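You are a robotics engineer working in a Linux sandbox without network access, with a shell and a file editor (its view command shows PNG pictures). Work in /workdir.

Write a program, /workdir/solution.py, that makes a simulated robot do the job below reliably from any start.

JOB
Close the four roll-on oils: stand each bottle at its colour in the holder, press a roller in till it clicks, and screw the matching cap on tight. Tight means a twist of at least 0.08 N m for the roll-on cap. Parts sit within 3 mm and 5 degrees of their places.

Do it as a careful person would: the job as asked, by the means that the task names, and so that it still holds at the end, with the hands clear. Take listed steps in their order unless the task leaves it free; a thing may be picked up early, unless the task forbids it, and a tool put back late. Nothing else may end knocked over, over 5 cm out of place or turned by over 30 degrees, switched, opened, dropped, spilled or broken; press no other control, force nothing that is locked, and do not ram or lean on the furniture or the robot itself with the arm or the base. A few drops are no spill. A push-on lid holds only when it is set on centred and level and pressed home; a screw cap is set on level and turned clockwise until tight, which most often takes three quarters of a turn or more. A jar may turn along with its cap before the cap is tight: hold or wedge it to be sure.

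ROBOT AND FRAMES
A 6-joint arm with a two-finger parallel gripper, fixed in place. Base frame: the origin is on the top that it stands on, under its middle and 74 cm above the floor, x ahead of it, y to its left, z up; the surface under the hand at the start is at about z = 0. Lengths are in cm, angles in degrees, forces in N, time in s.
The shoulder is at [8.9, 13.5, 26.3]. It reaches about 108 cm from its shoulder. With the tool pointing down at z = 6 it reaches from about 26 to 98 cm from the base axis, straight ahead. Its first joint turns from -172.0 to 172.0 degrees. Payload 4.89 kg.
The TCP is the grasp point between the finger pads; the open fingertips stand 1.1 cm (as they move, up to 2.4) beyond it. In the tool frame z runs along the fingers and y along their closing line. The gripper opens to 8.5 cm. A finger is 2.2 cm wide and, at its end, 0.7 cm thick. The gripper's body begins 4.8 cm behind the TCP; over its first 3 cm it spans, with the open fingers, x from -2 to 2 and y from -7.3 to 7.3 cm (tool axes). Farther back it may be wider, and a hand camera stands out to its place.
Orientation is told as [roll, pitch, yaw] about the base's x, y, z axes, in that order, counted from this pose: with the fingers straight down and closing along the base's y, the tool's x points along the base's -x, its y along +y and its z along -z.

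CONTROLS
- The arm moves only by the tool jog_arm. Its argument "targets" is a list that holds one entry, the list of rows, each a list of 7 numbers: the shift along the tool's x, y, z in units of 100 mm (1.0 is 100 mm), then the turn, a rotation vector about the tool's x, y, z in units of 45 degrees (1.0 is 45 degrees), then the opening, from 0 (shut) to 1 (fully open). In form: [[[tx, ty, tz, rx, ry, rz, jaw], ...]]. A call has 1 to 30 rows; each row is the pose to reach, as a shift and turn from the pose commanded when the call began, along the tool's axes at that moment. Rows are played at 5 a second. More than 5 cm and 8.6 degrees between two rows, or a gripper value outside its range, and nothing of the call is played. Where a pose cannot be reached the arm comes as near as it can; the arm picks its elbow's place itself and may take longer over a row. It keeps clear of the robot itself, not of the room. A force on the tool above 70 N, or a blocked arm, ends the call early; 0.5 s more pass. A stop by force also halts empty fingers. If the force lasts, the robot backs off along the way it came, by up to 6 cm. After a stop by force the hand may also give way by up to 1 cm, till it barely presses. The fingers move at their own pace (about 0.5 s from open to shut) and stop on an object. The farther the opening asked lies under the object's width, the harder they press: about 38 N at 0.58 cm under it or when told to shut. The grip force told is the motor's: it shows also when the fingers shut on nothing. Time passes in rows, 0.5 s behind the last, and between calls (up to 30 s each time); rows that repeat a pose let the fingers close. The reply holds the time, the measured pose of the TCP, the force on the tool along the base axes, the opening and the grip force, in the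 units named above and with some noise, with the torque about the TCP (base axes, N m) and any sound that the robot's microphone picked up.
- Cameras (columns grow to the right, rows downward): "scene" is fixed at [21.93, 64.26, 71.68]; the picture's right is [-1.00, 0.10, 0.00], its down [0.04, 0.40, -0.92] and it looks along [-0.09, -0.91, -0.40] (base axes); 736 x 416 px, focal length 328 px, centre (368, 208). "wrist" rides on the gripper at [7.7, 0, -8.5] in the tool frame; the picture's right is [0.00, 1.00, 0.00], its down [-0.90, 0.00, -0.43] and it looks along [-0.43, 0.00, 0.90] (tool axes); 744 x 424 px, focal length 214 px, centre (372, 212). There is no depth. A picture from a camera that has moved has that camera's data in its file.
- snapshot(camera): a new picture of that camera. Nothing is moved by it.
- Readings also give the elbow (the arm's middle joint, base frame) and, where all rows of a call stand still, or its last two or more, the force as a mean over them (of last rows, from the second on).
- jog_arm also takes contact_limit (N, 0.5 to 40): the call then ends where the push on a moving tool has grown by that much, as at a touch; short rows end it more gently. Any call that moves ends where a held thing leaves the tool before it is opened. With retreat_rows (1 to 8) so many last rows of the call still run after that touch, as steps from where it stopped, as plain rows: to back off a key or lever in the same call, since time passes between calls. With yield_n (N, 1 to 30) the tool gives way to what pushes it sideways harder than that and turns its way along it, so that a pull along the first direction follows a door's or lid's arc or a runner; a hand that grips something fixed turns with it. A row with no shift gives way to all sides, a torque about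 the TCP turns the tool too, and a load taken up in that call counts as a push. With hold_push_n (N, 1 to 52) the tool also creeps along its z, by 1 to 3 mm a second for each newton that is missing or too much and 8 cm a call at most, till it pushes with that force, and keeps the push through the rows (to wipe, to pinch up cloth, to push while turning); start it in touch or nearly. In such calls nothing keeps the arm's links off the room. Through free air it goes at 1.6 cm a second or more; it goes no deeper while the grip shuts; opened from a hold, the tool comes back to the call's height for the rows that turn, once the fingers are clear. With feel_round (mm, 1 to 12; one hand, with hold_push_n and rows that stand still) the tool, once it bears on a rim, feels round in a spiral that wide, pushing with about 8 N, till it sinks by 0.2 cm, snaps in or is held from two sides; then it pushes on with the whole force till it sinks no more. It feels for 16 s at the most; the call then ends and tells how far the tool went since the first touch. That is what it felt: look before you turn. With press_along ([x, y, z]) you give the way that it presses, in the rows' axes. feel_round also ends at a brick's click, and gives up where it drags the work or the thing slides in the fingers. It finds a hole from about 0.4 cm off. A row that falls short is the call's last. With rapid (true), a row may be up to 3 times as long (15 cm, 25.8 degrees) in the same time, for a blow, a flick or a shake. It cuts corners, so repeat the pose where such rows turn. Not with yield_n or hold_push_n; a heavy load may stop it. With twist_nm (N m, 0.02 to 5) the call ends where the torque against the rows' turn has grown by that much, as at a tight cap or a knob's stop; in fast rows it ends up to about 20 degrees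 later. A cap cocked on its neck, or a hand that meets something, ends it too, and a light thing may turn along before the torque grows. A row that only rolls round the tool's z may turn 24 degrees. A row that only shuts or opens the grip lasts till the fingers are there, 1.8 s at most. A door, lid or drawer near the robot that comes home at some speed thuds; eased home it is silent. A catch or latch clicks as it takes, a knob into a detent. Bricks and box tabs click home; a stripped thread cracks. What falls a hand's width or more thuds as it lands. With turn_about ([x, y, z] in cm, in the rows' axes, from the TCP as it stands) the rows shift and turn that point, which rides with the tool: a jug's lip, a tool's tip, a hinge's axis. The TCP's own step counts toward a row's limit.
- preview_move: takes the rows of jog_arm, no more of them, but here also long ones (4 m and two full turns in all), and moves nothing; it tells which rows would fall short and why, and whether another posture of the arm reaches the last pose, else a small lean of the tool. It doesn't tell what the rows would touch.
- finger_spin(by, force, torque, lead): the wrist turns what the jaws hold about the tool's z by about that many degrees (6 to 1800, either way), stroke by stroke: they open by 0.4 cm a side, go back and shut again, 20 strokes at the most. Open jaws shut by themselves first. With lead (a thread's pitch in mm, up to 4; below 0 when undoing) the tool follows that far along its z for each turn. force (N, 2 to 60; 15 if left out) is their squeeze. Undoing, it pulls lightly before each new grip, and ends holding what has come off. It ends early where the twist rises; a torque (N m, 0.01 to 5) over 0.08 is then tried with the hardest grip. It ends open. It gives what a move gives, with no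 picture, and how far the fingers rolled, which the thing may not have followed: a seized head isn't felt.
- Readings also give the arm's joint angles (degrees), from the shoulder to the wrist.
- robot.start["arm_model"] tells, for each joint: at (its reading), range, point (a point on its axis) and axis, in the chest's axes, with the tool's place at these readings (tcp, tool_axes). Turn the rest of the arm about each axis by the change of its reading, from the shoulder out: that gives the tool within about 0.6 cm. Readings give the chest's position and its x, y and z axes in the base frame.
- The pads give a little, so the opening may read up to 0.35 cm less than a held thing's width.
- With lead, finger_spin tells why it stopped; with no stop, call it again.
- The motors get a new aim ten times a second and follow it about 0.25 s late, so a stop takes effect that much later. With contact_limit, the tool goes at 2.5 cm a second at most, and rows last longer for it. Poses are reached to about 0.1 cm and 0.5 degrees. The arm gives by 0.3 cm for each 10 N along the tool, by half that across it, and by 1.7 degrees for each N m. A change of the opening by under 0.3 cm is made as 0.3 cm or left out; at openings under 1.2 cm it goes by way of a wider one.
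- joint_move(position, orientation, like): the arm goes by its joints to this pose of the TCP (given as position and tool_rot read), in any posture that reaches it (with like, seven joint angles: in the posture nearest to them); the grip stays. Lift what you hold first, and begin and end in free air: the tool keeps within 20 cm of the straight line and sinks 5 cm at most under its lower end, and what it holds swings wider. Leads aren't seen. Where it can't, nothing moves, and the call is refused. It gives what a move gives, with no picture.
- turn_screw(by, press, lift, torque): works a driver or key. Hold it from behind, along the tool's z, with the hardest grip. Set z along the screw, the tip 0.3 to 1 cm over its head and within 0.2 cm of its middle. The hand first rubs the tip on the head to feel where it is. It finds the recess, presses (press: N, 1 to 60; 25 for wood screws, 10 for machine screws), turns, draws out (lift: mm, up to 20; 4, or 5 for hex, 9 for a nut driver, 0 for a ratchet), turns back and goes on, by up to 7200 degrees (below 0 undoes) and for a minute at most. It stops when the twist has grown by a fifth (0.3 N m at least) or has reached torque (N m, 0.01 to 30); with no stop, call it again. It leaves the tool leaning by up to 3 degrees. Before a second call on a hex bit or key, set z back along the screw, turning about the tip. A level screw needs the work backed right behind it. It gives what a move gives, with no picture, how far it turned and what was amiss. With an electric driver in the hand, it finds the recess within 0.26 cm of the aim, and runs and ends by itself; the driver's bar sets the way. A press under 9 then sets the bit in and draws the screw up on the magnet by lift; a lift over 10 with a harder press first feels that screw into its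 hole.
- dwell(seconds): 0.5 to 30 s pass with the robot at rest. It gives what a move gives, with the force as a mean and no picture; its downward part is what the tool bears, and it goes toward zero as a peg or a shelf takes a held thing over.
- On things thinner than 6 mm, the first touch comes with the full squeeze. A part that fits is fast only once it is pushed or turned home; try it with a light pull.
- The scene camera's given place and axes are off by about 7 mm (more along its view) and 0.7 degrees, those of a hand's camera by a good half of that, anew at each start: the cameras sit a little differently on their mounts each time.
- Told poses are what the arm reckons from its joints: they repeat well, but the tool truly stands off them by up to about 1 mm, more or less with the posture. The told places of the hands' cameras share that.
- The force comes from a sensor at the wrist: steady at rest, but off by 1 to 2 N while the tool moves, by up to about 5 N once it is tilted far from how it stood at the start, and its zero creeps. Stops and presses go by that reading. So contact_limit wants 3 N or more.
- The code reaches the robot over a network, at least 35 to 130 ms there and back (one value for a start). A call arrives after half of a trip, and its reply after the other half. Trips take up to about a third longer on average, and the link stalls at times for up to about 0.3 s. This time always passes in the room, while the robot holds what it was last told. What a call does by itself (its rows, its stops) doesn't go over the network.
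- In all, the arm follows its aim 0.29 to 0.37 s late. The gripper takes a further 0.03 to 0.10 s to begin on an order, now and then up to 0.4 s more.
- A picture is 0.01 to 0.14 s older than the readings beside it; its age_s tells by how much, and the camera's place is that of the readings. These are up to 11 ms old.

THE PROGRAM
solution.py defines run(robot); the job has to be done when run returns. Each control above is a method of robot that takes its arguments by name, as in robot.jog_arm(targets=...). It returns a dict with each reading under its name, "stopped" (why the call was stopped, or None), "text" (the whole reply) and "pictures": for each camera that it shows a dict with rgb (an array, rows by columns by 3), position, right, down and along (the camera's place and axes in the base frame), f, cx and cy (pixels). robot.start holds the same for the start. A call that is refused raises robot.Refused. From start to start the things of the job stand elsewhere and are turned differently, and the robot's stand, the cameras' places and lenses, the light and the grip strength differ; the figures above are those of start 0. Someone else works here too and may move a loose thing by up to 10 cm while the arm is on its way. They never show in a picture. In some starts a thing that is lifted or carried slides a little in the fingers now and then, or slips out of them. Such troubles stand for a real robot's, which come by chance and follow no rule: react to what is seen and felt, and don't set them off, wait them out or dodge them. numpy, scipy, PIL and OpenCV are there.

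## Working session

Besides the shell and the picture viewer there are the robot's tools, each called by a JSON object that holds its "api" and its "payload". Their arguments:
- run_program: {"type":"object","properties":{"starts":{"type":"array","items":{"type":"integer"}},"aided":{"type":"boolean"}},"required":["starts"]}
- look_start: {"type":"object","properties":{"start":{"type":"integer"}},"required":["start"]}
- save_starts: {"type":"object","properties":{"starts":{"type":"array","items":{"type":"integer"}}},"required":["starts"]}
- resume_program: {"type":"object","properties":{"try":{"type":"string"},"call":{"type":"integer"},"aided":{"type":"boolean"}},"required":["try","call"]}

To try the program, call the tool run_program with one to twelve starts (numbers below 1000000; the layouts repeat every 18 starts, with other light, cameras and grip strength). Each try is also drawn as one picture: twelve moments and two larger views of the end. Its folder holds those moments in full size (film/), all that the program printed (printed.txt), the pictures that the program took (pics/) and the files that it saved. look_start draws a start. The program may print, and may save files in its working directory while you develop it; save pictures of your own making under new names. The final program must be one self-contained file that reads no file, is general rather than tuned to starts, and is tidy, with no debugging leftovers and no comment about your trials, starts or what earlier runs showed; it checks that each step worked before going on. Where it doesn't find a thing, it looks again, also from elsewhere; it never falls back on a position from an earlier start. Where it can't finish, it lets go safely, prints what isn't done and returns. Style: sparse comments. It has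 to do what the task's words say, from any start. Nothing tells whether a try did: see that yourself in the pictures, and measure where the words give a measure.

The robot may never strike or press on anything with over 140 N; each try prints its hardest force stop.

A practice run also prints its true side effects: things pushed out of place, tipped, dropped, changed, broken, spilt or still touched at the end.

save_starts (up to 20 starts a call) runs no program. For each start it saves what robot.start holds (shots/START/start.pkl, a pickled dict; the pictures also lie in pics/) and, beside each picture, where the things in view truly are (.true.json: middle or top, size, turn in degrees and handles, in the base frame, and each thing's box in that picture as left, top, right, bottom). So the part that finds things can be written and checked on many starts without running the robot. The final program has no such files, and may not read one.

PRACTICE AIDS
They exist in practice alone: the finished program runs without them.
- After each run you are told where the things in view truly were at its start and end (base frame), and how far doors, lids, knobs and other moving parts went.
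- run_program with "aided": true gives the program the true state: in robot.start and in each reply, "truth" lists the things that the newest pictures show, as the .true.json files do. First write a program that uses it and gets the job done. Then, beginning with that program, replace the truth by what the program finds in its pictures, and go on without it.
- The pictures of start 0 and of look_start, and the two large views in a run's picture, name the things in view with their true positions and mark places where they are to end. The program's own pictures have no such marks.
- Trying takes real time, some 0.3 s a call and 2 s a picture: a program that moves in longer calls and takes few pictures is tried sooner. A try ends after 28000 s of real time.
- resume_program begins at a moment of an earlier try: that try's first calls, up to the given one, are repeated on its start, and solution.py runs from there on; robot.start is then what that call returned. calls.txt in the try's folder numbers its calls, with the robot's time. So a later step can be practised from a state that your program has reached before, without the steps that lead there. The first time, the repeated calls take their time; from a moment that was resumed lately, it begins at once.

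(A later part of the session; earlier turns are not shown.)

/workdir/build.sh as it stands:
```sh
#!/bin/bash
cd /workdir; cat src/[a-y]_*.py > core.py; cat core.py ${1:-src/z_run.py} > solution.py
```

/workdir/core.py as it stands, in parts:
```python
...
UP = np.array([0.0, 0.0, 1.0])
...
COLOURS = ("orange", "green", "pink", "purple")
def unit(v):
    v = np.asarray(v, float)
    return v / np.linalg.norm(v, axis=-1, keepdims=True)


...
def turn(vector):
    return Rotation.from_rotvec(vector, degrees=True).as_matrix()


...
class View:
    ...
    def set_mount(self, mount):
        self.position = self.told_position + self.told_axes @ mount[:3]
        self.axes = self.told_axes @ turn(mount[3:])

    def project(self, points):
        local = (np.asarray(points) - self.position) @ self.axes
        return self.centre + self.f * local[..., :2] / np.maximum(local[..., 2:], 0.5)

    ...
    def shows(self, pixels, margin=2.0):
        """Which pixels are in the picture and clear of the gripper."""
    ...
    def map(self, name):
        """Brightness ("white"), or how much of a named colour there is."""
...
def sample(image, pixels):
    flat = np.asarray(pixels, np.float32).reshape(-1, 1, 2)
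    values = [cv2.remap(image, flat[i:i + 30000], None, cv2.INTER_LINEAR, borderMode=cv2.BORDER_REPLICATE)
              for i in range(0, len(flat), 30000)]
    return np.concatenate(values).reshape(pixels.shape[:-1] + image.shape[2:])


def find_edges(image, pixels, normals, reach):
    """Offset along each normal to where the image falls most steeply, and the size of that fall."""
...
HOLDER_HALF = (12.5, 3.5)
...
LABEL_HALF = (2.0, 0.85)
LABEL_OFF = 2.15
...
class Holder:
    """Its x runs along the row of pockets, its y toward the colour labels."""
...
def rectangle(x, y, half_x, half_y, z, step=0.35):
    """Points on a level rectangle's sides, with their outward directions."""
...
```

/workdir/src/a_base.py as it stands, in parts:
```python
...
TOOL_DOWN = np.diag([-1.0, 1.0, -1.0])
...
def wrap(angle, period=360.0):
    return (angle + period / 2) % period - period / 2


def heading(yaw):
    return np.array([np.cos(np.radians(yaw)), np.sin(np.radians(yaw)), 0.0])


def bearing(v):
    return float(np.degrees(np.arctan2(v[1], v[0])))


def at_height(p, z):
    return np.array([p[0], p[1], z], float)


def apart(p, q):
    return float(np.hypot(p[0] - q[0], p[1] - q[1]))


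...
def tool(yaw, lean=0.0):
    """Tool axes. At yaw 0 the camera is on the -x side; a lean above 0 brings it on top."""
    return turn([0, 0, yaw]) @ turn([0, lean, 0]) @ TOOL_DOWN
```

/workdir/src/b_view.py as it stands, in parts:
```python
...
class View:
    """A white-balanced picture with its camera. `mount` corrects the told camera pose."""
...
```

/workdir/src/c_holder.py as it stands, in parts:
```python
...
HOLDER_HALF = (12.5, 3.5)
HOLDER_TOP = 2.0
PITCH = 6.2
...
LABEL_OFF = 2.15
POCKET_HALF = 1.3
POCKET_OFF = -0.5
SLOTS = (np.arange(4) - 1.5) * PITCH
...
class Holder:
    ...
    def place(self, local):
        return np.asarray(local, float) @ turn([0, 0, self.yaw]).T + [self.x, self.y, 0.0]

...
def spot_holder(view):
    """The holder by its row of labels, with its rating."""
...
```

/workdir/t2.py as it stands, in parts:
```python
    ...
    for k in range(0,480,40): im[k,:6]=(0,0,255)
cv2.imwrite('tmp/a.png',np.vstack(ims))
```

```bash
cd /workdir; cat > src/m_arm.py <<'EOF'
# ---------------------------------------------------------------- the arm

FULL_GAP = 8.5
CAMERA_OUT = 7.7


class Trouble(Exception):
    """A step did not go as planned; the job goes on from a fresh look."""


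class Arm:
    """Moves the tool through poses given as position, yaw and lean."""

    def __init__(self, robot):
        self.robot = robot
        self.mount = np.zeros(6)
        self.jaw = FULL_GAP
        self.model = {k: np.array(v, float) for k, v in robot.start["arm_model"].items()}
        self.chest = np.array(robot.start["chest position"], float)
        self.column = at_height(self.chest + self.model["point"][0], 0.0)
        self.offset = abs((self.model["tcp"] - self.model["point"][0]) @ self.model["axis"][1])
        self.note(robot.start)

    def note(self, reply):
        self.reply = reply
        self.position = np.array(reply["position"], float)
        self.axes = Rotation.from_euler("xyz", reply["tool_rot"], degrees=True).as_matrix() @ TOOL_DOWN
        self.gap = float(reply["finger_gap"])
        self.joints = np.array(reply["joint angles"], float)
        self.force = np.array(reply["ft_force"], float)
        middle = self.joints[0] - self.joints[6]
        self.yaw = middle + wrap(bearing(self.axes[:, 1]) - 90 - middle)
        self.lean = float(np.degrees(np.arctan2(-self.axes[:, 2] @ heading(self.yaw), -self.axes[2, 2])))
        return reply

    def swing(self, p):
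        """The first joint's angle with the tool upright over p: the yaw of an unturned wrist."""
        d = np.asarray(p)[:2] - self.column[:2]
        return bearing(d) - np.degrees(np.arcsin(self.offset / max(np.hypot(*d), self.offset + 1)))

    def wrist_yaw(self, p, yaw):
        return self.swing(p) + wrap(yaw - self.swing(p))

    def rows(self, poses, jaw, step, spin):
        rows, last = [], np.array([*self.position, self.yaw, self.lean])
        for pose in poses:
            change = pose - last
            count = int(np.ceil(max(np.linalg.norm(change[:3]) / step, np.hypot(*change[3:]) / spin, 1)))
            rows += [last + change * k / count for k in range(1, count + 1)]
            last = pose
        return rows

    def row(self, pose, jaw):
        shift = self.axes.T @ (pose[:3] - self.position) / 10
        rotation = Rotation.from_matrix(self.axes.T @ tool(*pose[3:])).as_rotvec(degrees=True) / 45
        return [float(v) for v in (*shift, *rotation, np.clip(jaw / FULL_GAP, 0, 1))]

    def follow(self, poses, jaw=None, step=4.0, spin=7.5, rest=1, **options):
        """Goes through the poses (x, y, z, yaw, lean); returns why it stopped early, or None."""
        self.jaw = self.jaw if jaw is None else jaw
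        path = self.rows([np.array(p, float) for p in poses], self.jaw, step, spin)
        path += path[-1:] * rest
        while path:
            count = len(path) if len(path) <= 30 else 20
            now, path = path[:count], path[count:]
            self.note(self.robot.jog_arm(targets=[[self.row(p, self.jaw) for p in now]], **options))
            if self.reply["stopped"]:
                return self.reply["stopped"]
        return None

    def pose(self, position=None, yaw=None, lean=None):
        position = self.position if position is None else position
        return np.array([*position, self.yaw if yaw is None else yaw, self.lean if lean is None else lean])

    def move(self, position=None, yaw=None, lean=None, **options):
        return self.follow([self.pose(position, yaw, lean)], **options)

    def look(self):
        return View(self.robot.snapshot(camera="wrist")["pictures"]["wrist"], self.mount, self.gap)


EOF
cat > exp2.py <<'EOF'
import pickle
def run(robot):
    a = Arm(robot); shots = []
    def snap(tag):
        r = robot.snapshot(camera='wrist')
        shots.append(dict(tag=tag, pic=r['pictures']['wrist'], truth=r.get('truth'), reply={k: v for k, v in a.reply.items() if k not in ('pictures', 'truth')}))
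        return View(r['pictures']['wrist'], a.mount, a.gap)
    def over(t, yaw, z, lean=0, ahead=2.0):
        p = at_height(t + heading(yaw) * (CAMERA_OUT - ahead), z)
        y = np.clip(a.wrist_yaw(p, yaw), a.swing(p) - 168, a.swing(p) + 168)
        hi = max(z, a.position[2], 12)
        s = a.follow([a.pose(at_height(a.position, hi)), a.pose(at_height(p, hi), y, lean), a.pose(p, y, lean)])
        if s: print('stopped', s)
    cands = [spot_holder(View(robot.start['pictures'][c], a.mount, 8.5 if c == 'wrist' else None)) for c in ('wrist', 'scene')]
    r, h = max(cands, key=lambda c: c[0])
    a.move(at_height(a.position, 34))
    over(h.place([0, 6, 0]), h.yaw - 90 + 45, 24)
    r, h = spot_holder(snap('confirm')); print(r, h)
    c = h.place([0, 1, 0])
    for dy, z, lean, ah in ((0, 11, 0, 2), (-90, 11, 0, -2), (-180, 11, 0, -2), (-180, 16, 15, 2), (-90, 16, -20, 8), (0, 18, 20, -4), (90, 11, 0, 2), (45, 18, -15, 6)):
        over(c, h.yaw + dy, z, lean, ah); snap('calib')
    for x, y in ((-24, 6), (-2, 8), (22, 6)):
        p = h.place([x, y, 0]); over(p, a.swing(p), 22, ahead=4); snap('survey')
    seen = {}
    for s in shots:
        for t in s['truth']: seen[tuple(t['centre'])] = t
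    things = [t for t in seen.values() if t['name'] in ('roll-on bottle', 'roll-on cap', 'roller fitment')]
    things.sort(key=lambda t: t['centre'][0] - t['centre'][1])
    tall = [t['centre'] for t in things if 'bottle' in t['name']]
    for t in things:
        p = np.array(t['centre'])
        z = 11 if min(apart(p, q) for q in tall) < 16 else 6
        for dy in (0, 70):
            over(p, a.swing(p) + dy, z); snap(('part', t['name'], t['centre']))
    pickle.dump(dict(shots=shots, holder=(h.x, h.y, h.yaw, h.colours), things=list(seen.values())), open('shots.pkl', 'wb'))
EOF
./build.sh exp2.py
```

```text
(no output)
```

{"api": "run_program", "payload": {"starts": [2,13,16,11,17,7], "aided": true}}

```text
start 2: the program ran to its end; ended at 130 s after 73 calls; force stops 0; side effects: none; picture: runs/003_start2/film.png
truly, at the start (base frame, cm): roll-on bottle middle [75.3, -23.3, 3.5], turned 169.0 degrees; roll-on bottle middle [64.5, -35.1, 3.5], turned -87.0 degrees; roll-on bottle middle [57.9, -12.6, 3.5], turned 103.0 degrees; roll-on bottle middle [82.5, -35.4, 3.5], turned 60.0 degrees; roller fitment middle [55.5, -34.5, 0.7], turned 97.0 degrees; roll-on cap middle [27.4, -21.8, 1.2], turned 70.0 degrees; roller fitment middle [17.5, -35.0, 0.7], turned -25.0 degrees; roll-on cap middle [66.8, -25.9, 1.7], turned 154.0 degrees; roller fitment middle [45.4, -34.9, 0.7], turned -163.0 degrees; roll-on cap middle [41.5, -16.8, 1.2], turned -128.0 degrees; roller fitment middle [35.8, -19.3, 0.7], turned -20.0 degrees; roll-on cap middle [53.5, -20.2, 1.2], turned -151.0 degrees
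truly, at the end (base frame, cm): roll-on bottle middle [75.3, -23.3, 3.5], turned 169.0 degrees; roll-on bottle middle [64.5, -35.1, 3.5], turned -87.0 degrees; roll-on bottle middle [57.9, -12.6, 3.5], turned 103.0 degrees; roll-on bottle middle [82.5, -35.4, 3.5], turned 60.0 degrees; roller fitment middle [55.5, -34.5, 0.7], turned 97.0 degrees; roll-on cap middle [27.4, -21.8, 1.2], turned 70.0 degrees; roller fitment middle [17.5, -35.0, 0.7], turned -25.0 degrees; roll-on cap middle [66.8, -25.9, 1.7], turned 154.0 degrees; roller fitment middle [45.4, -34.9, 0.7], turned -163.0 degrees; roll-on cap middle [41.5, -16.8, 1.2], turned -128.0 degrees; roller fitment middle [35.8, -19.3, 0.7], turned -20.0 degrees; roll-on cap middle [53.5, -20.2, 1.2], turned -151.0 degrees
1.0 Holder(x=np.float64(50.39492866642561), y=np.float64(-28.783361011849024), yaw=-0.1517011353521965, colours=('orange', 'green', 'pink', 'purple'))

start 13: the program ran to its end; ended at 151 s after 75 calls; force stops 0; side effects: none; picture: runs/003_start13/film.png
truly, at the start (base frame, cm): roll-on bottle middle [35.0, -66.5, 3.5], turned -45.0 degrees; roll-on bottle middle [11.3, -67.4, 3.5], turned -169.0 degrees; roll-on bottle middle [23.1, -71.7, 3.5], turned 90.0 degrees; roll-on bottle middle [14.2, -79.9, 3.5], turned 15.0 degrees; roller fitment middle [34.0, -24.4, 0.7], turned -141.0 degrees; roll-on cap middle [29.3, -30.4, 1.2], turned -37.0 degrees; roller fitment middle [28.0, -36.2, 0.7], turned 176.0 degrees; roll-on cap middle [44.8, -46.0, 1.2], turned -31.0 degrees; roller fitment middle [37.6, -38.6, 0.7], turned 46.0 degrees; roll-on cap middle [35.5, -43.6, 1.2], turned -93.0 degrees; roller fitment middle [12.4, -52.4, 0.7], turned 1.0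 degrees; roll-on cap middle [32.9, -49.8, 1.2], turned 123.0 degrees; roller block middle [17.8, -25.3, 0.9], turned 90.0 degrees; roll-on leaflet middle [-5.4, -57.3, 13.3], turned 92.0 degrees
truly, at the end (base frame, cm): roll-on bottle middle [35.0, -66.5, 3.5], turned -45.0 degrees; roll-on bottle middle [23.1, -71.7, 3.5], turned 90.0 degrees; roll-on bottle middle [14.2, -79.9, 3.5], turned 15.0 degrees; roller fitment middle [34.0, -24.4, 0.7], turned -141.0 degrees; roll-on cap middle [29.3, -30.4, 1.2], turned -37.0 degrees; roll-on cap middle [44.8, -46.0, 1.2], turned -31.0 degrees; roller fitment middle [37.6, -38.6, 0.7], turned 46.0 degrees; roll-on cap middle [35.5, -43.6, 1.2], turned -93.0 degrees; roll-on cap middle [32.9, -49.8, 1.2], turned 123.0 degrees
0.7942708134651184 Holder(x=np.float64(21.423923488236657), y=np.float64(-49.196902287358085), yaw=-90.51280250639604, colours=('orange', 'green', 'pink', 'purple'))

start 16: the program ran to its end; ended at 127 s after 73 calls; force stops 0; side effects: none; picture: runs/003_start16/film.png
truly, at the start (base frame, cm): roll-on bottle middle [93.4, -10.1, 3.5], turned -16.0 degrees; roll-on bottle middle [74.4, -34.2, 3.5], turned 80.0 degrees; roll-on bottle middle [66.2, -13.1, 3.5], turned -70.0 degrees; roll-on bottle middle [81.3, -38.0, 3.5], turned 20.0 degrees; roller fitment middle [51.5, -5.3, 0.7], turned 12.0 degrees; roll-on cap middle [40.4, -15.7, 1.2], turned 14.0 degrees; roller fitment middle [32.3, -18.6, 0.7], turned 0.0 degrees; roll-on cap middle [68.2, -7.3, 1.2], turned -49.0 degrees; roller fitment middle [52.5, -17.4, 0.7], turned 141.0 degrees; roll-on cap middle [57.2, -6.7, 1.2], turned 157.0 degrees; roller fitment middle [38.4, -34.4, 0.7],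 turned -131.0 degrees; roll-on cap middle [59.9, -13.0, 1.2], turned -127.0 degrees
truly, at the end (base frame, cm): roll-on bottle middle [93.4, -10.1, 3.5], turned -16.0 degrees; roll-on bottle middle [74.4, -34.2, 3.5], turned 80.0 degrees; roll-on bottle middle [66.2, -13.1, 3.5], turned -70.0 degrees; roll-on bottle middle [81.3, -38.0, 3.5], turned 20.0 degrees; roller fitment middle [51.5, -5.3, 0.7], turned 12.0 degrees; roll-on cap middle [40.4, -15.7, 1.2], turned 14.0 degrees; roller fitment middle [32.3, -18.6, 0.7], turned 0.0 degrees; roll-on cap middle [68.2, -7.3, 1.2], turned -49.0 degrees; roller fitment middle [52.5, -17.4, 0.7], turned 141.0 degrees; roll-on cap middle [57.2, -6.7, 1.2], turned 157.0 degrees; roller fitment middle [38.4, -34.4, 0.7], turned -131.0 degrees; roll-on cap middle [59.9, -13.0, 1.2], turned -127.0 degrees; roll-on leaflet middle [53.8, -50.4, 13.3], turned 177.0 degrees
1.0 Holder(x=np.float64(55.16576344219463), y=np.float64(-23.446296317245967), yaw=-0.2528687375512847, colours=('orange', 'green', 'pink', 'purple'))

start 11: the program ran to its end; ended at 131 s after 73 calls; force stops 0; side effects: none; picture: runs/003_start11/film.png
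truly, at the start (base frame, cm): roll-on bottle middle [70.4, -16.5, 3.5], turned 154.0 degrees; roll-on bottle middle [76.8, -31.6, 3.5], turned -39.0 degrees; roll-on bottle middle [66.0, -21.3, 3.5], turned 24.0 degrees; roll-on bottle middle [79.0, -24.1, 3.5], turned 80.0 degrees; roller fitment middle [57.6, -13.2, 0.7], turned -20.0 degrees; roll-on cap middle [32.3, -12.8, 1.2], turned -137.0 degrees; roller fitment middle [40.4, -32.9, 0.7], turned 176.0 degrees; roll-on cap middle [68.0, -10.2, 1.2], turned 5.0 degrees; roller fitment middle [51.2, -13.1, 0.7], turned -13.0 degrees; roll-on cap middle [40.5, -13.6, 1.2], turned -156.0 degrees; roller fitment middle [42.7, -23.0, 0.7], turned -77.0 degrees; roll-on cap middle [53.9, -6.9, 1.2], turned -76.0 degrees
truly, at the end (base frame, cm): roll-on bottle middle [70.4, -16.5, 3.5], turned 154.0 degrees; roll-on bottle middle [76.8, -31.6, 3.5], turned -39.0 degrees; roll-on bottle middle [66.0, -21.3, 3.5], turned 24.0 degrees; roll-on bottle middle [79.0, -24.1, 3.5], turned 80.0 degrees; roller fitment middle [57.6, -13.2, 0.7], turned -20.0 degrees; roll-on cap middle [32.3, -12.8, 1.2], turned -137.0 degrees; roller fitment middle [40.4, -32.9, 0.7], turned 176.0 degrees; roll-on cap middle [68.0, -10.2, 1.2], turned 5.0 degrees; roller fitment middle [51.2, -13.1, 0.7], turned -13.0 degrees; roll-on cap middle [40.5, -13.6, 1.2], turned -156.0 degrees; roller fitment middle [42.7, -23.0, 0.7], turned -77.0 degrees; roll-on cap middle [53.9, -6.9, 1.2], turned -76.0 degrees; roll-on leaflet middle [54.1, -50.6, 13.3], turned -179.0 degrees
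1.0 Holder(x=np.float64(54.7578803582442), y=np.float64(-28.604838276736327), yaw=0.2946506401252655, colours=('orange', 'green', 'pink', 'purple'))

start 17: the program ran to its end; ended at 139 s after 75 calls; force stops 0; side effects: none; picture: runs/003_start17/film.png
truly, at the start (base frame, cm): roll-on bottle middle [35.2, -79.4, 3.5], turned 5.0 degrees; roll-on bottle middle [29.6, -55.1, 3.5], turned -82.0 degrees; roll-on bottle middle [35.1, -74.2, 3.5], turned 83.0 degrees; roll-on bottle middle [16.6, -73.1, 3.5], turned 16.0 degrees; roller fitment middle [38.2, -39.4, 0.7], turned -76.0 degrees; roll-on cap middle [31.0, -47.4, 1.2], turned 45.0 degrees; roller fitment middle [27.5, -32.4, 0.7], turned 107.0 degrees; roll-on cap middle [35.8, -62.2, 1.2], turned -137.0 degrees; roller fitment middle [15.2, -41.8, 0.7], turned 98.0 degrees; roll-on cap middle [31.9, -35.0, 1.2], turned 9.0 degrees; roller fitment middle [16.7, -37.7, 0.7], turned 163.0 degrees; roll-on cap middle [29.0, -62.0, 1.2], turned -84.0 degrees; roll-on leaflet middle [-1.3, -54.2, 13.3], turned 95.0 degrees
truly, at the end (base frame, cm): roll-on bottle middle [35.2, -79.4, 3.5], turned 5.0 degrees; roll-on bottle middle [29.6, -55.1, 3.5], turned -82.0 degrees; roll-on bottle middle [35.1, -74.2, 3.5], turned 83.0 degrees; roll-on bottle middle [16.6, -73.1, 3.5], turned 16.0 degrees; roller fitment middle [38.2, -39.4, 0.7], turned -76.0 degrees; roll-on cap middle [31.0, -47.4, 1.2], turned 45.0 degrees; roller fitment middle [27.5, -32.4, 0.7], turned 107.0 degrees; roll-on cap middle [35.8, -62.2, 1.2], turned -137.0 degrees; roller fitment middle [15.2, -41.8, 0.7], turned 98.0 degrees; roll-on cap middle [29.7, -40.1, 1.2], turned 170.0 degrees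; roller fitment middle [16.7, -37.7, 0.7], turned 163.0 degrees; roll-on cap middle [29.0, -62.0, 1.2], turned -84.0 degrees
1.0 Holder(x=np.float64(21.330990362930496), y=np.float64(-49.80464558387499), yaw=-89.82013284262224, colours=('orange', 'green', 'pink', 'purple'))

start 7: the program ran to its end; ended at 132 s after 73 calls; force stops 0; side effects: none; picture: runs/003_start7/film.png
truly, at the start (base frame, cm): roll-on bottle middle [76.2, -15.1, 3.5], turned -159.0 degrees; roll-on bottle middle [60.7, -36.5, 3.5], turned 74.0 degrees; roll-on bottle middle [69.6, -34.8, 3.5], turned 173.0 degrees; roll-on bottle middle [84.6, -18.9, 3.5], turned -41.0 degrees; roller fitment middle [35.9, -37.4, 0.7], turned -31.0 degrees; roll-on cap middle [41.0, -11.6, 1.2], turned -37.0 degrees; roller fitment middle [15.9, -28.0, 0.7], turned 163.0 degrees; roll-on cap middle [58.5, -21.0, 1.2], turned 32.0 degrees; roller fitment middle [43.0, -36.5, 0.7], turned -115.0 degrees; roll-on cap middle [50.5, -20.8, 1.2], turned -174.0 degrees; roller fitment middle [21.2, -20.2, 0.7], turned -77.0 degrees; roll-on cap middle [56.3, -12.0, 1.2], turned -13.0 degrees
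truly, at the end (base frame, cm): roll-on bottle middle [76.2, -15.1, 3.5], turned -159.0 degrees; roll-on bottle middle [60.7, -36.5, 3.5], turned 74.0 degrees; roll-on bottle middle [69.6, -34.8, 3.5], turned 173.0 degrees; roll-on bottle middle [84.6, -18.9, 3.5], turned -41.0 degrees; roller fitment middle [35.9, -37.4, 0.7], turned -31.0 degrees; roll-on cap middle [41.0, -11.6, 1.2], turned -37.0 degrees; roller fitment middle [15.9, -28.0, 0.7], turned 163.0 degrees; roll-on cap middle [58.5, -21.0, 1.2], turned 32.0 degrees; roller fitment middle [43.0, -36.5, 0.7], turned -115.0 degrees; roll-on cap middle [50.5, -20.8, 1.2], turned -174.0 degrees; roller fitment middle [21.2, -20.2, 0.7], turned -77.0 degrees; roll-on cap middle [56.3, -12.0, 1.2], turned -13.0 degrees; roll-on leaflet middle [48.6, -53.9, 13.3], turned 175.0 degrees
1.0 Holder(x=np.float64(49.90949689521646), y=np.float64(-28.240450701793144), yaw=-0.30029275809683653, colours=('orange', 'green', 'pink', 'purple'))
```

```bash
cd /workdir; cat > t4.py <<'EOF'
from core import *
import pickle,time,sys
def model(d):
    top,pitch,lx,ly,hx,hy,hoff,poff,ph,plat=d
    S=(np.arange(4)-1.5)*pitch
    out=[]
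    for i,s in enumerate(S): out.append((i,)+rect(s,LABEL_OFF,lx,ly,top,LABEL_HALF))
    out.append((4,)+rect(0,hoff,hx,hy,top,HOLDER_HALF))
    for i,s in enumerate(S): out.append((5,)+rect(s+plat,poff,ph,ph,top,(1.3,1.3)))
    return out
def rect(x,y,hx,hy,z,nom):
    p,o=rectangle(0,0,nom[0],nom[1],z); p=p*[hx/nom[0],hy/nom[1],1]+[x,y,0]; return p,o
for st in (2,13,16,11,17,7):
    D=pickle.load(open(f'runs/003_start{st}/shots.pkl','rb'))
    V=[View(s['pic'],np.zeros(6),8.5) for s in D['shots'] if s['tag'] in('calib','confirm')]
    h=Holder(*D['holder'])
    x=np.array([0,0,0,0,0,0,h.x,h.y,h.yaw, 2.0,6.2,2.0,.85,12.5,3.5,0,-.5,1.3,0])
    for reach in (9,5,3,2,2):
        obs=[]
        hh=Holder(*x[6:9],h.colours); M=model(x[9:])
        for vi,v in enumerate(V):
            v.set_mount(x[:6])
            for mi,(k,p,o) in enumerate(M):
                if k==5 and reach>3: continue
                px=v.project(hh.place(p)); t=np.cross(o,UP)
                tt=unit(v.project(hh.place(p+0.05*t))-px); n=tt[:,::-1]*[1,-1]
                n*=np.sign(np.sum(n*(v.project(hh.place(p+0.05*o))-px),1))[:,None]
                im=v.map(h.colours[k]) if k<4 else v.map('white')*(1 if k==4 else -1)
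                off,stg=find_edges(im,px,n,reach)
                ok=v.shows(px,reach+2)&(stg>(8 if k<4 else 20))
                obs.append((vi,mi,np.where(ok)[0],(px+off[:,None]*n)[ok],n[ok],k))
        def res(x,parts=False):
            hh=Holder(*x[6:9],h.colours); M=model(x[9:]); r=[]
            for v in V: v.set_mount(x[:6])
            for vi,mi,idx,q,n,k in obs:
                r.append(np.sum((V[vi].project(hh.place(M[mi][1][idx]))-q)*n,1))
            if parts: return r
            return np.concatenate(r+[(x-x0)*0.1])
        x0=x.copy()
        x=least_squares(res,x,loss='soft_l1',f_scale=0.3).x
    r=res(x,True)
    print(st,'mount',np.round(x[:6],2),'h',np.round(x[6:9],2),'dims',np.round(x[9:],3))
    print('   mad lab/top/pocket',[round(float(np.median(np.abs(np.concatenate([a for a,o in zip(r,obs) if f(o[5])])))),3) for f in (lambda k:k<4,lambda k:k==4,lambda k:k==5)], 'per view',[round(float(np.median(np.abs(np.concatenate([a for a,o in zip(r,obs) if o[0]==i])))),2) for i in range(len(V))])
EOF
time python3 t4.py
```

```text
2 mount [-0.36 -0.32 -0.06  0.05 -0.06  0.03] h [ 50.03 -28.62  -0.12] dims [ 2.9200e+00  6.1960e+00  1.9740e+00  8.2400e-01  1.2509e+01  3.5200e+00
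 -9.0000e-03 -4.8300e-01  1.2520e+00 -2.0000e-02]
   mad lab/top/pocket [0.217, 0.241, 0.238] per view [0.3, 0.19, 0.35, 0.2, 0.21, 0.3, 0.2, 0.25, 0.15]
13 mount [ 0.66  0.35  0.3  -0.33  0.1  -0.45] h [ 21.53 -50.08 -90.06] dims [ 2.93   6.201  1.978  0.831 12.51   3.52  -0.014 -0.499  1.253 -0.016]
   mad lab/top/pocket [0.228, 0.183, 0.21] per view [0.2, 0.16, 0.29, 0.19, 0.25, 0.11, 0.21, 0.18, 0.18]
16 mount [-0.25 -0.06 -0.01 -0.19  0.01 -0.23] h [ 5.512e+01 -2.355e+01 -4.000e-02] dims [ 2.9760e+00  6.1930e+00  1.9840e+00  8.3600e-01  1.2481e+01  3.4970e+00
 -1.1000e-02 -5.0700e-01  1.2660e+00 -9.0000e-03]
   mad lab/top/pocket [0.147, 0.12, 0.213] per view [0.15, 0.12, 0.2, 0.17, 0.11, 0.18, 0.17, 0.12, 0.11]
11 mount [-0.18 -0.04  0.59  0.35  0.25  0.35] h [ 54.91 -28.42  -0.  ] dims [ 2.9230e+00  6.1990e+00  1.9820e+00  8.3300e-01  1.2498e+01  3.5110e+00
 -1.2000e-02 -4.9300e-01  1.2560e+00 -1.6000e-02]
   mad lab/top/pocket [0.173, 0.15, 0.248] per view [0.21, 0.11, 0.21, 0.13, 0.16, 0.17, 0.24, 0.19, 0.14]
17 mount [-0.04 -0.18  0.49 -0.23  0.17 -0.04] h [ 21.51 -50.06 -89.67] dims [ 2.8980e+00  6.1900e+00  1.9750e+00  8.2800e-01  1.2496e+01  3.5150e+00
 -1.6000e-02 -5.1700e-01  1.2570e+00 -1.0000e-02]
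   mad lab/top/pocket [0.223, 0.214, 0.283] per view [0.21, 0.2, 0.31, 0.29, 0.18, 0.25, 0.2, 0.27, 0.23]
7 mount [-0.3   0.37 -0.39 -0.04 -0.04 -0.21] h [ 49.89 -28.56   0.06] dims [ 2.876  6.208  1.984  0.832 12.514  3.516 -0.013 -0.493  1.257 -0.019]
   mad lab/top/pocket [0.181, 0.141, 0.235] per view [0.15, 0.15, 0.24, 0.15, 0.15, 0.2, 0.16, 0.2, 0.14]
real	0m10.675s
user	0m18.389s
sys	0m0.224s
```

```bash
cd /workdir; sed -i 's/^HOLDER_TOP = 2.0/HOLDER_TOP = 2.9/; s/^POCKET_HALF = 1.3/POCKET_HALF = 1.25/' src/c_holder.py; ./build.sh /dev/null; cat > t5.py <<'EOF'
from core import *
import pickle,time,sys
np.set_printoptions(suppress=True,linewidth=200)
M=[(i,)+rectangle(s,LABEL_OFF,*LABEL_HALF,HOLDER_TOP) for i,s in enumerate(SLOTS)]+[(4,)+rectangle(0,0,*HOLDER_HALF,HOLDER_TOP)]
for st in (2,13,16,17):
    D=pickle.load(open(f'runs/003_start{st}/shots.pkl','rb'))
    V=[View(s['pic'],np.zeros(6),8.5) for s in D['shots'] if s['tag'] in('calib','confirm')]
    h=Holder(*D['holder'])
    x=np.array([0,0,0,0,0,0,h.x,h.y,h.yaw,0,0]+[0]*(2*len(V))+[0]*(3*len(V)),float)
    nv=len(V)
    def proj(x,vi,P):
        v=V[vi]; px=v.project(P+x[11+2*nv+3*vi:][:3]); d=(px-v.centre)/v.f
        return v.centre+v.f*d*(1+x[9]+x[10]*np.sum(d*d,1,keepdims=True))
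    for reach,wl,wp in ((9,1e4,1e3),(5,1e4,1e3),(3,1e4,1e3),(2,1e4,1e3),(2,1,1e3),(2,1,5)):
        obs=[]
        hh=Holder(*x[6:9],h.colours)
        for vi,v in enumerate(V):
            v.set_mount(x[:6])
            for mi,(k,p,o) in enumerate(M):
                px=proj(x,vi,hh.place(p)); t=np.cross(o,UP)
                tt=unit(proj(x,vi,hh.place(p+0.05*t))-px); n=tt[:,::-1]*[1,-1]
                n*=np.sign(np.sum(n*(proj(x,vi,hh.place(p+0.05*o))-px),1))[:,None]
                im=v.map(h.colours[k]) if k<4 else v.map('white')
                off,stg=find_edges(im,px,n,reach)
                ok=v.shows(px,reach+2)&(stg>(8 if k<4 else 20))
                obs.append((vi,p[ok],(px+off[:,None]*n)[ok],n[ok],np.full(ok.sum(),k//4)))
        obs=[[np.concatenate([o[j] for o in obs if o[0]==vi]) for j in range(1,5)] for vi in range(nv)]
        def res(x,parts=False):
            hh=Holder(*x[6:9],h.colours); r=[]
            for vi,(p,q,n,k) in enumerate(obs):
                V[vi].set_mount(x[:6])
                r.append(np.sum((proj(x,vi,hh.place(p))-q)*n,1)+x[11+2*vi+k])
            if parts: return r
            return np.concatenate(r+[x[9:11]*wl,x[11:11+2*nv],x[11+2*nv:]*wp])
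        x=least_squares(res,x,loss='soft_l1' if wp<100 else 'linear' if 0 else 'soft_l1',f_scale=0.3).x
        r=res(x,True)
        if reach==2: print(st,wl,wp,'mount',np.round(x[:6],2),'h',np.round(x[6:9],2),'lens',np.round(x[9:11],4),'mad',np.round([np.median(np.abs(a)) for a in r],2))
    print(np.round(x[11+2*nv:].reshape(-1,3).T,2))
EOF
time python3 t5.py
```

```text
2 10000.0 1000.0 mount [-0.35 -0.35 -0.03  0.02 -0.09  0.02] h [ 50.03 -28.63  -0.11] lens [-0. -0.] mad [0.13 0.14 0.2  0.16 0.16 0.14 0.17 0.2  0.12]
2 1 1000.0 mount [-0.35 -0.37  0.02 -0.03 -0.09  0.03] h [ 50.03 -28.63  -0.12] lens [-0.0026 -0.0016] mad [0.12 0.16 0.22 0.16 0.16 0.14 0.16 0.2  0.14]
2 1 5 mount [-0.34 -0.3   0.04  0.11 -0.03 -0.21] h [ 50.03 -28.63   0.11] lens [-0.0039 -0.0017] mad [0.09 0.14 0.2  0.12 0.14 0.11 0.14 0.19 0.12]
[[-0.02  0.02 -0.01 -0.01  0.02  0.   -0.05  0.03  0.01]
 [-0.01  0.01 -0.01 -0.   -0.03  0.01  0.02  0.01  0.  ]
 [-0.05  0.03  0.03 -0.04 -0.05  0.04  0.01  0.04 -0.  ]]
13 10000.0 1000.0 mount [ 0.66  0.3   0.34 -0.39  0.09 -0.48] h [ 21.52 -50.08 -90.03] lens [-0. -0.] mad [0.13 0.16 0.18 0.15 0.14 0.16 0.15 0.19 0.2 ]
13 1 1000.0 mount [ 0.66  0.28  0.41 -0.46  0.1  -0.48] h [ 21.52 -50.08 -90.03] lens [-0.0032 -0.0022] mad [0.12 0.16 0.2  0.17 0.14 0.16 0.15 0.19 0.2 ]
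13 1 5 mount [ 0.67  0.34  0.48 -0.32  0.04 -0.37] h [ 21.52 -50.08 -90.16] lens [-0.0067 -0.0019] mad [0.08 0.12 0.21 0.15 0.13 0.13 0.15 0.18 0.13]
[[ 0.02  0.01 -0.03 -0.01  0.01 -0.01  0.    0.01 -0.02]
 [ 0.02 -0.01 -0.01 -0.    0.   -0.01  0.05 -0.01 -0.02]
 [-0.03 -0.    0.01 -0.    0.    0.04  0.01  0.    0.  ]]
16 10000.0 1000.0 mount [-0.25 -0.11  0.07 -0.2   0.   -0.22] h [ 55.12 -23.56  -0.05] lens [-0.  0.] mad [0.1  0.13 0.16 0.13 0.11 0.23 0.17 0.1  0.12]
16 1 1000.0 mount [-0.25 -0.12  0.12 -0.25  0.01 -0.21] h [ 55.12 -23.56  -0.05] lens [-0.0037  0.0005] mad [0.09 0.13 0.15 0.13 0.13 0.18 0.18 0.1  0.09]
16 1 5 mount [-0.28 -0.08  0.16 -0.15  0.26 -0.68] h [ 55.13 -23.56   0.48] lens [-0.0048 -0.0012] mad [0.07 0.12 0.13 0.1  0.12 0.08 0.14 0.09 0.1 ]
[[ 0.02  0.01 -0.03 -0.    0.02  0.   -0.08  0.01  0.01]
 [ 0.01  0.   -0.01  0.04 -0.04 -0.02  0.01  0.01  0.01]
 [-0.02 -0.    0.01 -0.04  0.01  0.01  0.04  0.01  0.01]]
17 10000.0 1000.0 mount [-0.04 -0.18  0.49 -0.22  0.19 -0.07] h [ 21.5  -50.06 -89.64] lens [-0. -0.] mad [0.11 0.19 0.2  0.19 0.15 0.21 0.19 0.17 0.22]
17 1 1000.0 mount [-0.05 -0.2   0.55 -0.28  0.2  -0.07] h [ 21.5  -50.06 -89.63] lens [-0.0025 -0.0021] mad [0.12 0.17 0.23 0.2  0.15 0.2  0.17 0.18 0.23]
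17 1 5 mount [-0.05 -0.14  0.59 -0.13  0.07  0.26] h [ 21.5  -50.05 -90.  ] lens [-0.004  -0.0022] mad [0.08 0.15 0.24 0.12 0.13 0.16 0.15 0.13 0.14]
[[ 0.01 -0.01 -0.02 -0.03  0.03 -0.    0.01  0.04 -0.01]
 [ 0.02  0.    0.    0.   -0.01 -0.04  0.04 -0.   -0.01]
 [ 0.   -0.01  0.01 -0.03 -0.03  0.02  0.03  0.01  0.  ]]
real	0m13.845s
user	0m25.959s
sys	0m0.154s
```

```bash
cd /workdir; cat >> src/c_holder.py <<'EOF'
HOLDER_EDGES = [rectangle(s, LABEL_OFF, *LABEL_HALF, HOLDER_TOP) for s in SLOTS]
HOLDER_EDGES.append(rectangle(0, 0, *HOLDER_HALF, HOLDER_TOP))


def holder_edges(view, holder, reach):
    """Model points on the labels' and the top's edges, and where the picture has them."""
    found = []
    for index, (points, outward) in enumerate(HOLDER_EDGES):
        pixels = view.project(holder.place(points))
        along = unit(view.project(holder.place(points + 0.05 * np.cross(outward, UP))) - pixels)
        normals = along[:, ::-1] * [1, -1]
        out = view.project(holder.place(points + 0.05 * outward)) - pixels
        normals *= np.sign(np.sum(normals * out, 1, keepdims=True))
        label = index < 4
        offsets, falls = find_edges(view.map(holder.colours[index] if label else "white"), pixels, normals, reach)
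        ok = view.shows(pixels, reach + 2) & (falls > (8 if label else 20))
        found.append((points[ok], (pixels + offsets[:, None] * normals)[ok], normals[ok], np.full(ok.sum(), label)))
    return [np.concatenate(column) for column in zip(*found)]


def fit_holder(views, holder, mount, calibrate=False):
    """Refines the holder's pose, and with `calibrate` the camera's mount; also gives the misfit in pixels."""
    first = np.array([holder.x, holder.y, holder.yaw, *mount, 0.0, 0.0])
    firmness = np.array([0.1, 0.1, 0.1, *[0.5 if calibrate else 1e3] * 6, 1.0, 1.0])
    state = first.copy()

    def misfit(x, edges):
        moved, rows = Holder(*x[:3], holder.colours), []
        for view, (points, pixels, normals, label) in zip(views, edges):
            view.set_mount(x[3:9])
            rows.append(np.sum((view.project(moved.place(points)) - pixels) * normals, 1) + np.where(label, *x[9:]))
        return np.concatenate(rows + [(x - first) * firmness])

    for reach in (9, 5, 3, 2) if calibrate else (5, 3, 2):
        for view in views:
            view.set_mount(state[3:9])
        edges = [holder_edges(view, Holder(*state[:3], holder.colours), reach) for view in views]
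        state = least_squares(misfit, state, args=(edges,), loss="soft_l1", f_scale=0.3, max_nfev=25).x
    errors = np.abs(misfit(state, edges)[:-len(state)])
    return Holder(*state[:3], holder.colours), state[3:9], np.median(errors) if len(errors) > 60 else np.inf


EOF
cat > src/d_parts.py <<'EOF'
# ---------------------------------------------------------------- the loose parts

def lathe(*profile):
    """Corners of a convex round piece from (radius, height) pairs."""
    angles = np.linspace(0, 2 * np.pi, 32, endpoint=False)
    return np.concatenate([np.column_stack([r * np.cos(angles), r * np.sin(angles), np.full(32, z)])
                           for r, z in profile])


def cuboid(half, low, high):
    return np.array(list(itertools.product((-half, half), (-half, half), (low, high))))


@dataclass(frozen=True)
class Kind:
    """A part's shape about its middle; z runs from its foot to its head."""
    name: str
    length: float
    radius: float
    width: float       # where it is gripped
    lying_height: float
    lying_tilt: float
    pieces: tuple = field(compare=False, repr=False)


BOTTLE = Kind("bottle", 7.0, 1.2, 2.4, 1.2, 90, (cuboid(1.2, -3.5, 2.0), lathe((0.8, 2.0), (0.8, 3.5))))
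CAP = Kind("cap", 3.3, 1.2, 2.4, 1.2, 90, (lathe((1.2, -1.65), (1.2, 1.55), (1.1, 1.65)),))
ROLLER = Kind("roller", 2.2, 0.8, 1.4, 0.75, 97, (
    lathe((0.48, -1.1), (0.6, -0.95), (0.6, -0.3)), lathe((0.8, -0.3), (0.8, -0.2)),
    lathe((0.7, -0.2), (0.7, 0.7), (0.55, 0.85))))


@dataclass
class Part:
    """`tilt` is 0 when it stands and 180 when upside down; lying, its head points along `yaw`."""
    kind: Kind
    colour: str
    centre: np.ndarray
    yaw: float = 0.0
    tilt: float = 0.0
    rating: float = 0.0

    @property
    def axes(self):
        return turn([0, 0, self.yaw]) @ turn([0, self.tilt, 0])

    @property
    def lying(self):
        return 45 < self.tilt < 135

    @property
    def upright(self):
        return self.tilt <= 45

    def place(self, local):
        return np.asarray(local) @ self.axes.T + self.centre

    def __str__(self):
        return self.kind.name if self.kind is ROLLER else f"{self.colour} {self.kind.name}"


def outline(view, part, spacing=1.5):
    """The part's outline in the picture: its own points, their pixels and the outward normals."""
    hulls = []
    for piece in part.kind.pieces:
        pixels = view.project(part.place(piece))
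        order = cv2.convexHull(pixels.astype(np.float32), returnPoints=False)[:, 0]
        corners = pixels[order]
        sides = np.roll(corners, -1, 0) - corners
        lengths = np.linalg.norm(sides, axis=1) + 1e-9
        normals = sides[:, ::-1] * [1, -1] / lengths[:, None]
        normals *= np.sign(np.sum(normals * (corners - corners.mean(0))))
        hulls.append((piece[order], corners, lengths, normals))
    found = []
    for index, (points, corners, lengths, normals) in enumerate(hulls):
        ends = np.cumsum(lengths)
        at = np.arange(0.01, ends[-1], max(spacing, ends[-1] / 150))
        side = np.searchsorted(ends, at)
        share = (1 - (ends[side] - at) / lengths[side])[:, None]
        own = points[side] * (1 - share) + points[(side + 1) % len(points)] * share
        pixels = view.project(part.place(own))
        free = np.ones(len(own), bool)
        for other, (_, corners2, _, normals2) in enumerate(hulls):
            if other != index:
                free &= (pixels @ normals2.T - np.sum(corners2 * normals2, 1)).max(1) > 0.3
        found.append((own[free], pixels[free], normals[side][free]))
    return [np.concatenate(column) for column in zip(*found)]


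def part_edges(view, part, reach):
    points, pixels, normals = outline(view, part)
    ok = view.shows(pixels, reach + 2)
    if ok.sum() < 5:
        return None
    offsets, falls = find_edges(view.map(part.colour), pixels[ok], normals[ok], reach)
    clear = falls > max(5.0, 0.25 * np.percentile(falls, 70))
    return points[ok][clear], (pixels[ok] + offsets[:, None] * normals[ok])[clear], normals[ok][clear]


def fit_part(views, part, free="xya", reaches=(5, 3, 2)):
    """Fits the outline to the pictures' edges. `free` names what may change: x, y, z, yaw (a), tilt (t)."""
    if not part.lying and part.kind is not BOTTLE:
        free = free.replace("a", "")
    chosen = ["xyzat".index(k) for k in free]
    scale = np.array([1.0, 1.0, 1.0, 40.0, 40.0])

    def moved(change):
        full = np.zeros(5)
        full[chosen] = change
        full *= scale
        return replace(part, centre=part.centre + full[:3], yaw=part.yaw + full[3], tilt=part.tilt + full[4])

    for reach in reaches:
        edges = [(view, e) for view in views if (e := part_edges(view, part, reach)) is not None]
        if sum(len(e[0]) for _, e in edges) < 12:
            break

        def misfit(change):
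            trial = moved(change)
            return np.concatenate([np.sum((v.project(trial.place(p)) - q) * n, 1) for v, (p, q, n) in edges])

        errors = misfit(np.zeros(len(chosen)))
        slopes = np.column_stack([(misfit(1e-3 * e) - errors) / 1e-3 for e in np.eye(len(chosen))]
                                 + [np.ones(len(errors))])
        prior = np.diag([2.0] * len(chosen) + [0.1 * len(errors)])
        step = np.zeros(len(chosen) + 1)
        for softness in (reach, 0.5 * reach, 0.3 * reach, 0.2 * reach):
            weights = 1 / (1 + ((errors + slopes @ step) / softness) ** 2)
            step = -np.linalg.solve(slopes.T * weights @ slopes + prior, slopes.T @ (weights * errors))
        part = moved(step[:-1])
    return part


EOF
./build.sh /dev/null; cat > dev.py <<'EOF'
from core import *
import pickle,os,time
np.set_printoptions(suppress=True,linewidth=200,precision=2)
KIND={'roll-on bottle':BOTTLE,'roll-on cap':CAP,'roller fitment':ROLLER}
def load(st,run='003'):
    D=pickle.load(open(f'runs/{run}_start{st}/shots.pkl','rb'))
    fn=f'tmp/cal_{run}_{st}.pkl'
    if not os.path.exists(fn):
        V=[View(s['pic'],np.zeros(6),8.5) for s in D['shots'] if s['tag'] in('calib','confirm')]
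        h,m,e=fit_holder(V,Holder(*D['holder']),np.zeros(6),True)
        pickle.dump(((h.x,h.y,h.yaw,h.colours),m,e),open(fn,'wb'))
    h,m,e=pickle.load(open(fn,'rb'))
    for s in D['shots']: s['view']=View(s['pic'],m,8.5)
    return D,Holder(*h),m
def colour_of(v,c):
    px=v.project(np.array([c]))
    return max(COLOURS,key=lambda k:sample(v.map(k),px)[0])
def overlay(v,part,k=6,r=None,size=240,extra=None):
    _,px,n=outline(v,part,2.5); c=np.round((px.max(0)+px.min(0))/2).astype(int)
    r=r or int(np.abs(px-c).max()+6)
    im=cv2.copyMakeBorder(np.clip(v.rgb,0,255).astype(np.uint8)[:,:,::-1],200,200,200,200,0)
    c=np.clip(c,-100,v.size+100); r=min(r,99)
    crop=cv2.resize(im[c[1]-r+200:c[1]+r+200,c[0]-r+200:c[0]+r+200],(size,size),interpolation=cv2.INTER_CUBIC)
    k=size/(2*r)
    for p in px: cv2.circle(crop,tuple(np.round(((p-c+r+0.5)*k-0.5)).astype(int)),1,(0,255,255) if part.kind is not ROLLER else (0,0,255),-1)
    if extra: cv2.putText(crop,extra,(3,12),0,0.45,(255,255,0),1)
    return crop
def sheet(ims,cols,fn='tmp/a.png'):
    ims=list(ims)
    while len(ims)%cols: ims.append(ims[0]*0)
    cv2.imwrite(fn,np.vstack([np.hstack(ims[i:i+cols]) for i in range(0,len(ims),cols)]))
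def truth_part(t,v):
    k=KIND[t['name']]; c=np.array(t['centre'],float)
    return Part(k,'white' if k is ROLLER else colour_of(v,c),c,t['yaw'],t['tilt'])
EOF
cat > t6.py <<'EOF'
from dev import *
ims={BOTTLE:[],CAP:[],ROLLER:[]}
for st in (2,13,16,11,17,7):
    D,h,m=load(st)
    P=[s for s in D['shots'] if s['tag'][0]=='part']
    for a,b in zip(P[::2],P[1::2]):
        t=min(a['truth'],key=lambda t:apart(t['centre'],a['tag'][2]))
        if apart(t['centre'],a['tag'][2])>0.3: continue
        V=[a['view'],b['view']]; p0=truth_part(t,V[0]); best=None
        for dy in (0,90,180,270):
            p=fit_part(V,replace(p0,yaw=p0.yaw+dy),'xya')
            e=np.mean([np.mean(np.minimum(np.abs(find_edges(v.map(p.colour),*outline(v,p)[1:],3)[0]),1.5)) for v in V])
            if best is None or e<best[0]-1e-3: best=(e,dy,p)
        e,dy,p=best
        if st in(2,16): print(st,p,dy,np.round(p.centre-p0.centre,2),round(wrap(p.yaw-p0.yaw-dy),1),round(e,2))
        ims[p.kind].append(overlay(V[len(ims[p.kind])%2],p))
sheet(ims[BOTTLE][:6]+ims[CAP][:6]+ims[ROLLER][:18:1][::3]+ims[ROLLER][1:19:3],6)
EOF
time python3 t6.py
```

```text
2 purple cap 180 [ 0.01 -0.13  0.  ] -0.5 0.33
2 roller 90 [-0.1  -0.14  0.  ] -24.2 0.43
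2 roller 270 [-0.   -0.04  0.  ] 23.6 0.37
2 green cap 180 [-0.04 -0.1   0.  ] -0.2 0.39
2 green bottle 0 [-0.01 -0.06  0.  ] -0.8 0.83
2 orange cap 180 [ 0.03 -0.13  0.  ] 0.2 0.33
2 roller 270 [ 0.02 -0.13  0.  ] 23.1 0.42
2 roller 270 [-0.03 -0.09  0.  ] 23.9 0.36
2 pink cap 0 [ 0.04 -0.08  0.  ] 0.0 0.67
2 purple bottle 0 [-0.04 -0.07  0.  ] 0.4 0.61
2 pink bottle 0 [ 0.05 -0.1   0.  ] -0.6 0.41
2 orange bottle 0 [-0.03 -0.06  0.  ] -0.2 0.35
16 roller 270 [ 0.08 -0.02  0.  ] 6.7 0.53
16 purple cap 0 [ 0.13 -0.02  0.  ] -0.0 0.32
16 roller 270 [0.12 0.03 0.  ] 23.7 0.39
16 green cap 180 [ 0.08 -0.06  0.  ] -0.4 0.17
16 roller 270 [ 0.12 -0.1   0.  ] 23.3 0.42
16 roller 90 [0.05 0.   0.  ] -24.0 0.46
16 orange cap 180 [ 0.09 -0.04  0.  ] 0.0 0.21
16 purple cap 0 [ 0.12 -0.    0.  ] 0.3 0.33
16 green bottle 0 [ 0.1  -0.06  0.  ] 0.1 0.79
16 purple bottle 0 [ 0.09 -0.06  0.  ] -0.1 0.56
16 pink bottle 0 [0.12 0.01 0.  ] 0.6 0.5
16 orange bottle 0 [ 0.09 -0.03  0.  ] 0.2 0.5
real	0m10.310s
user	0m10.989s
sys	0m0.720s
```

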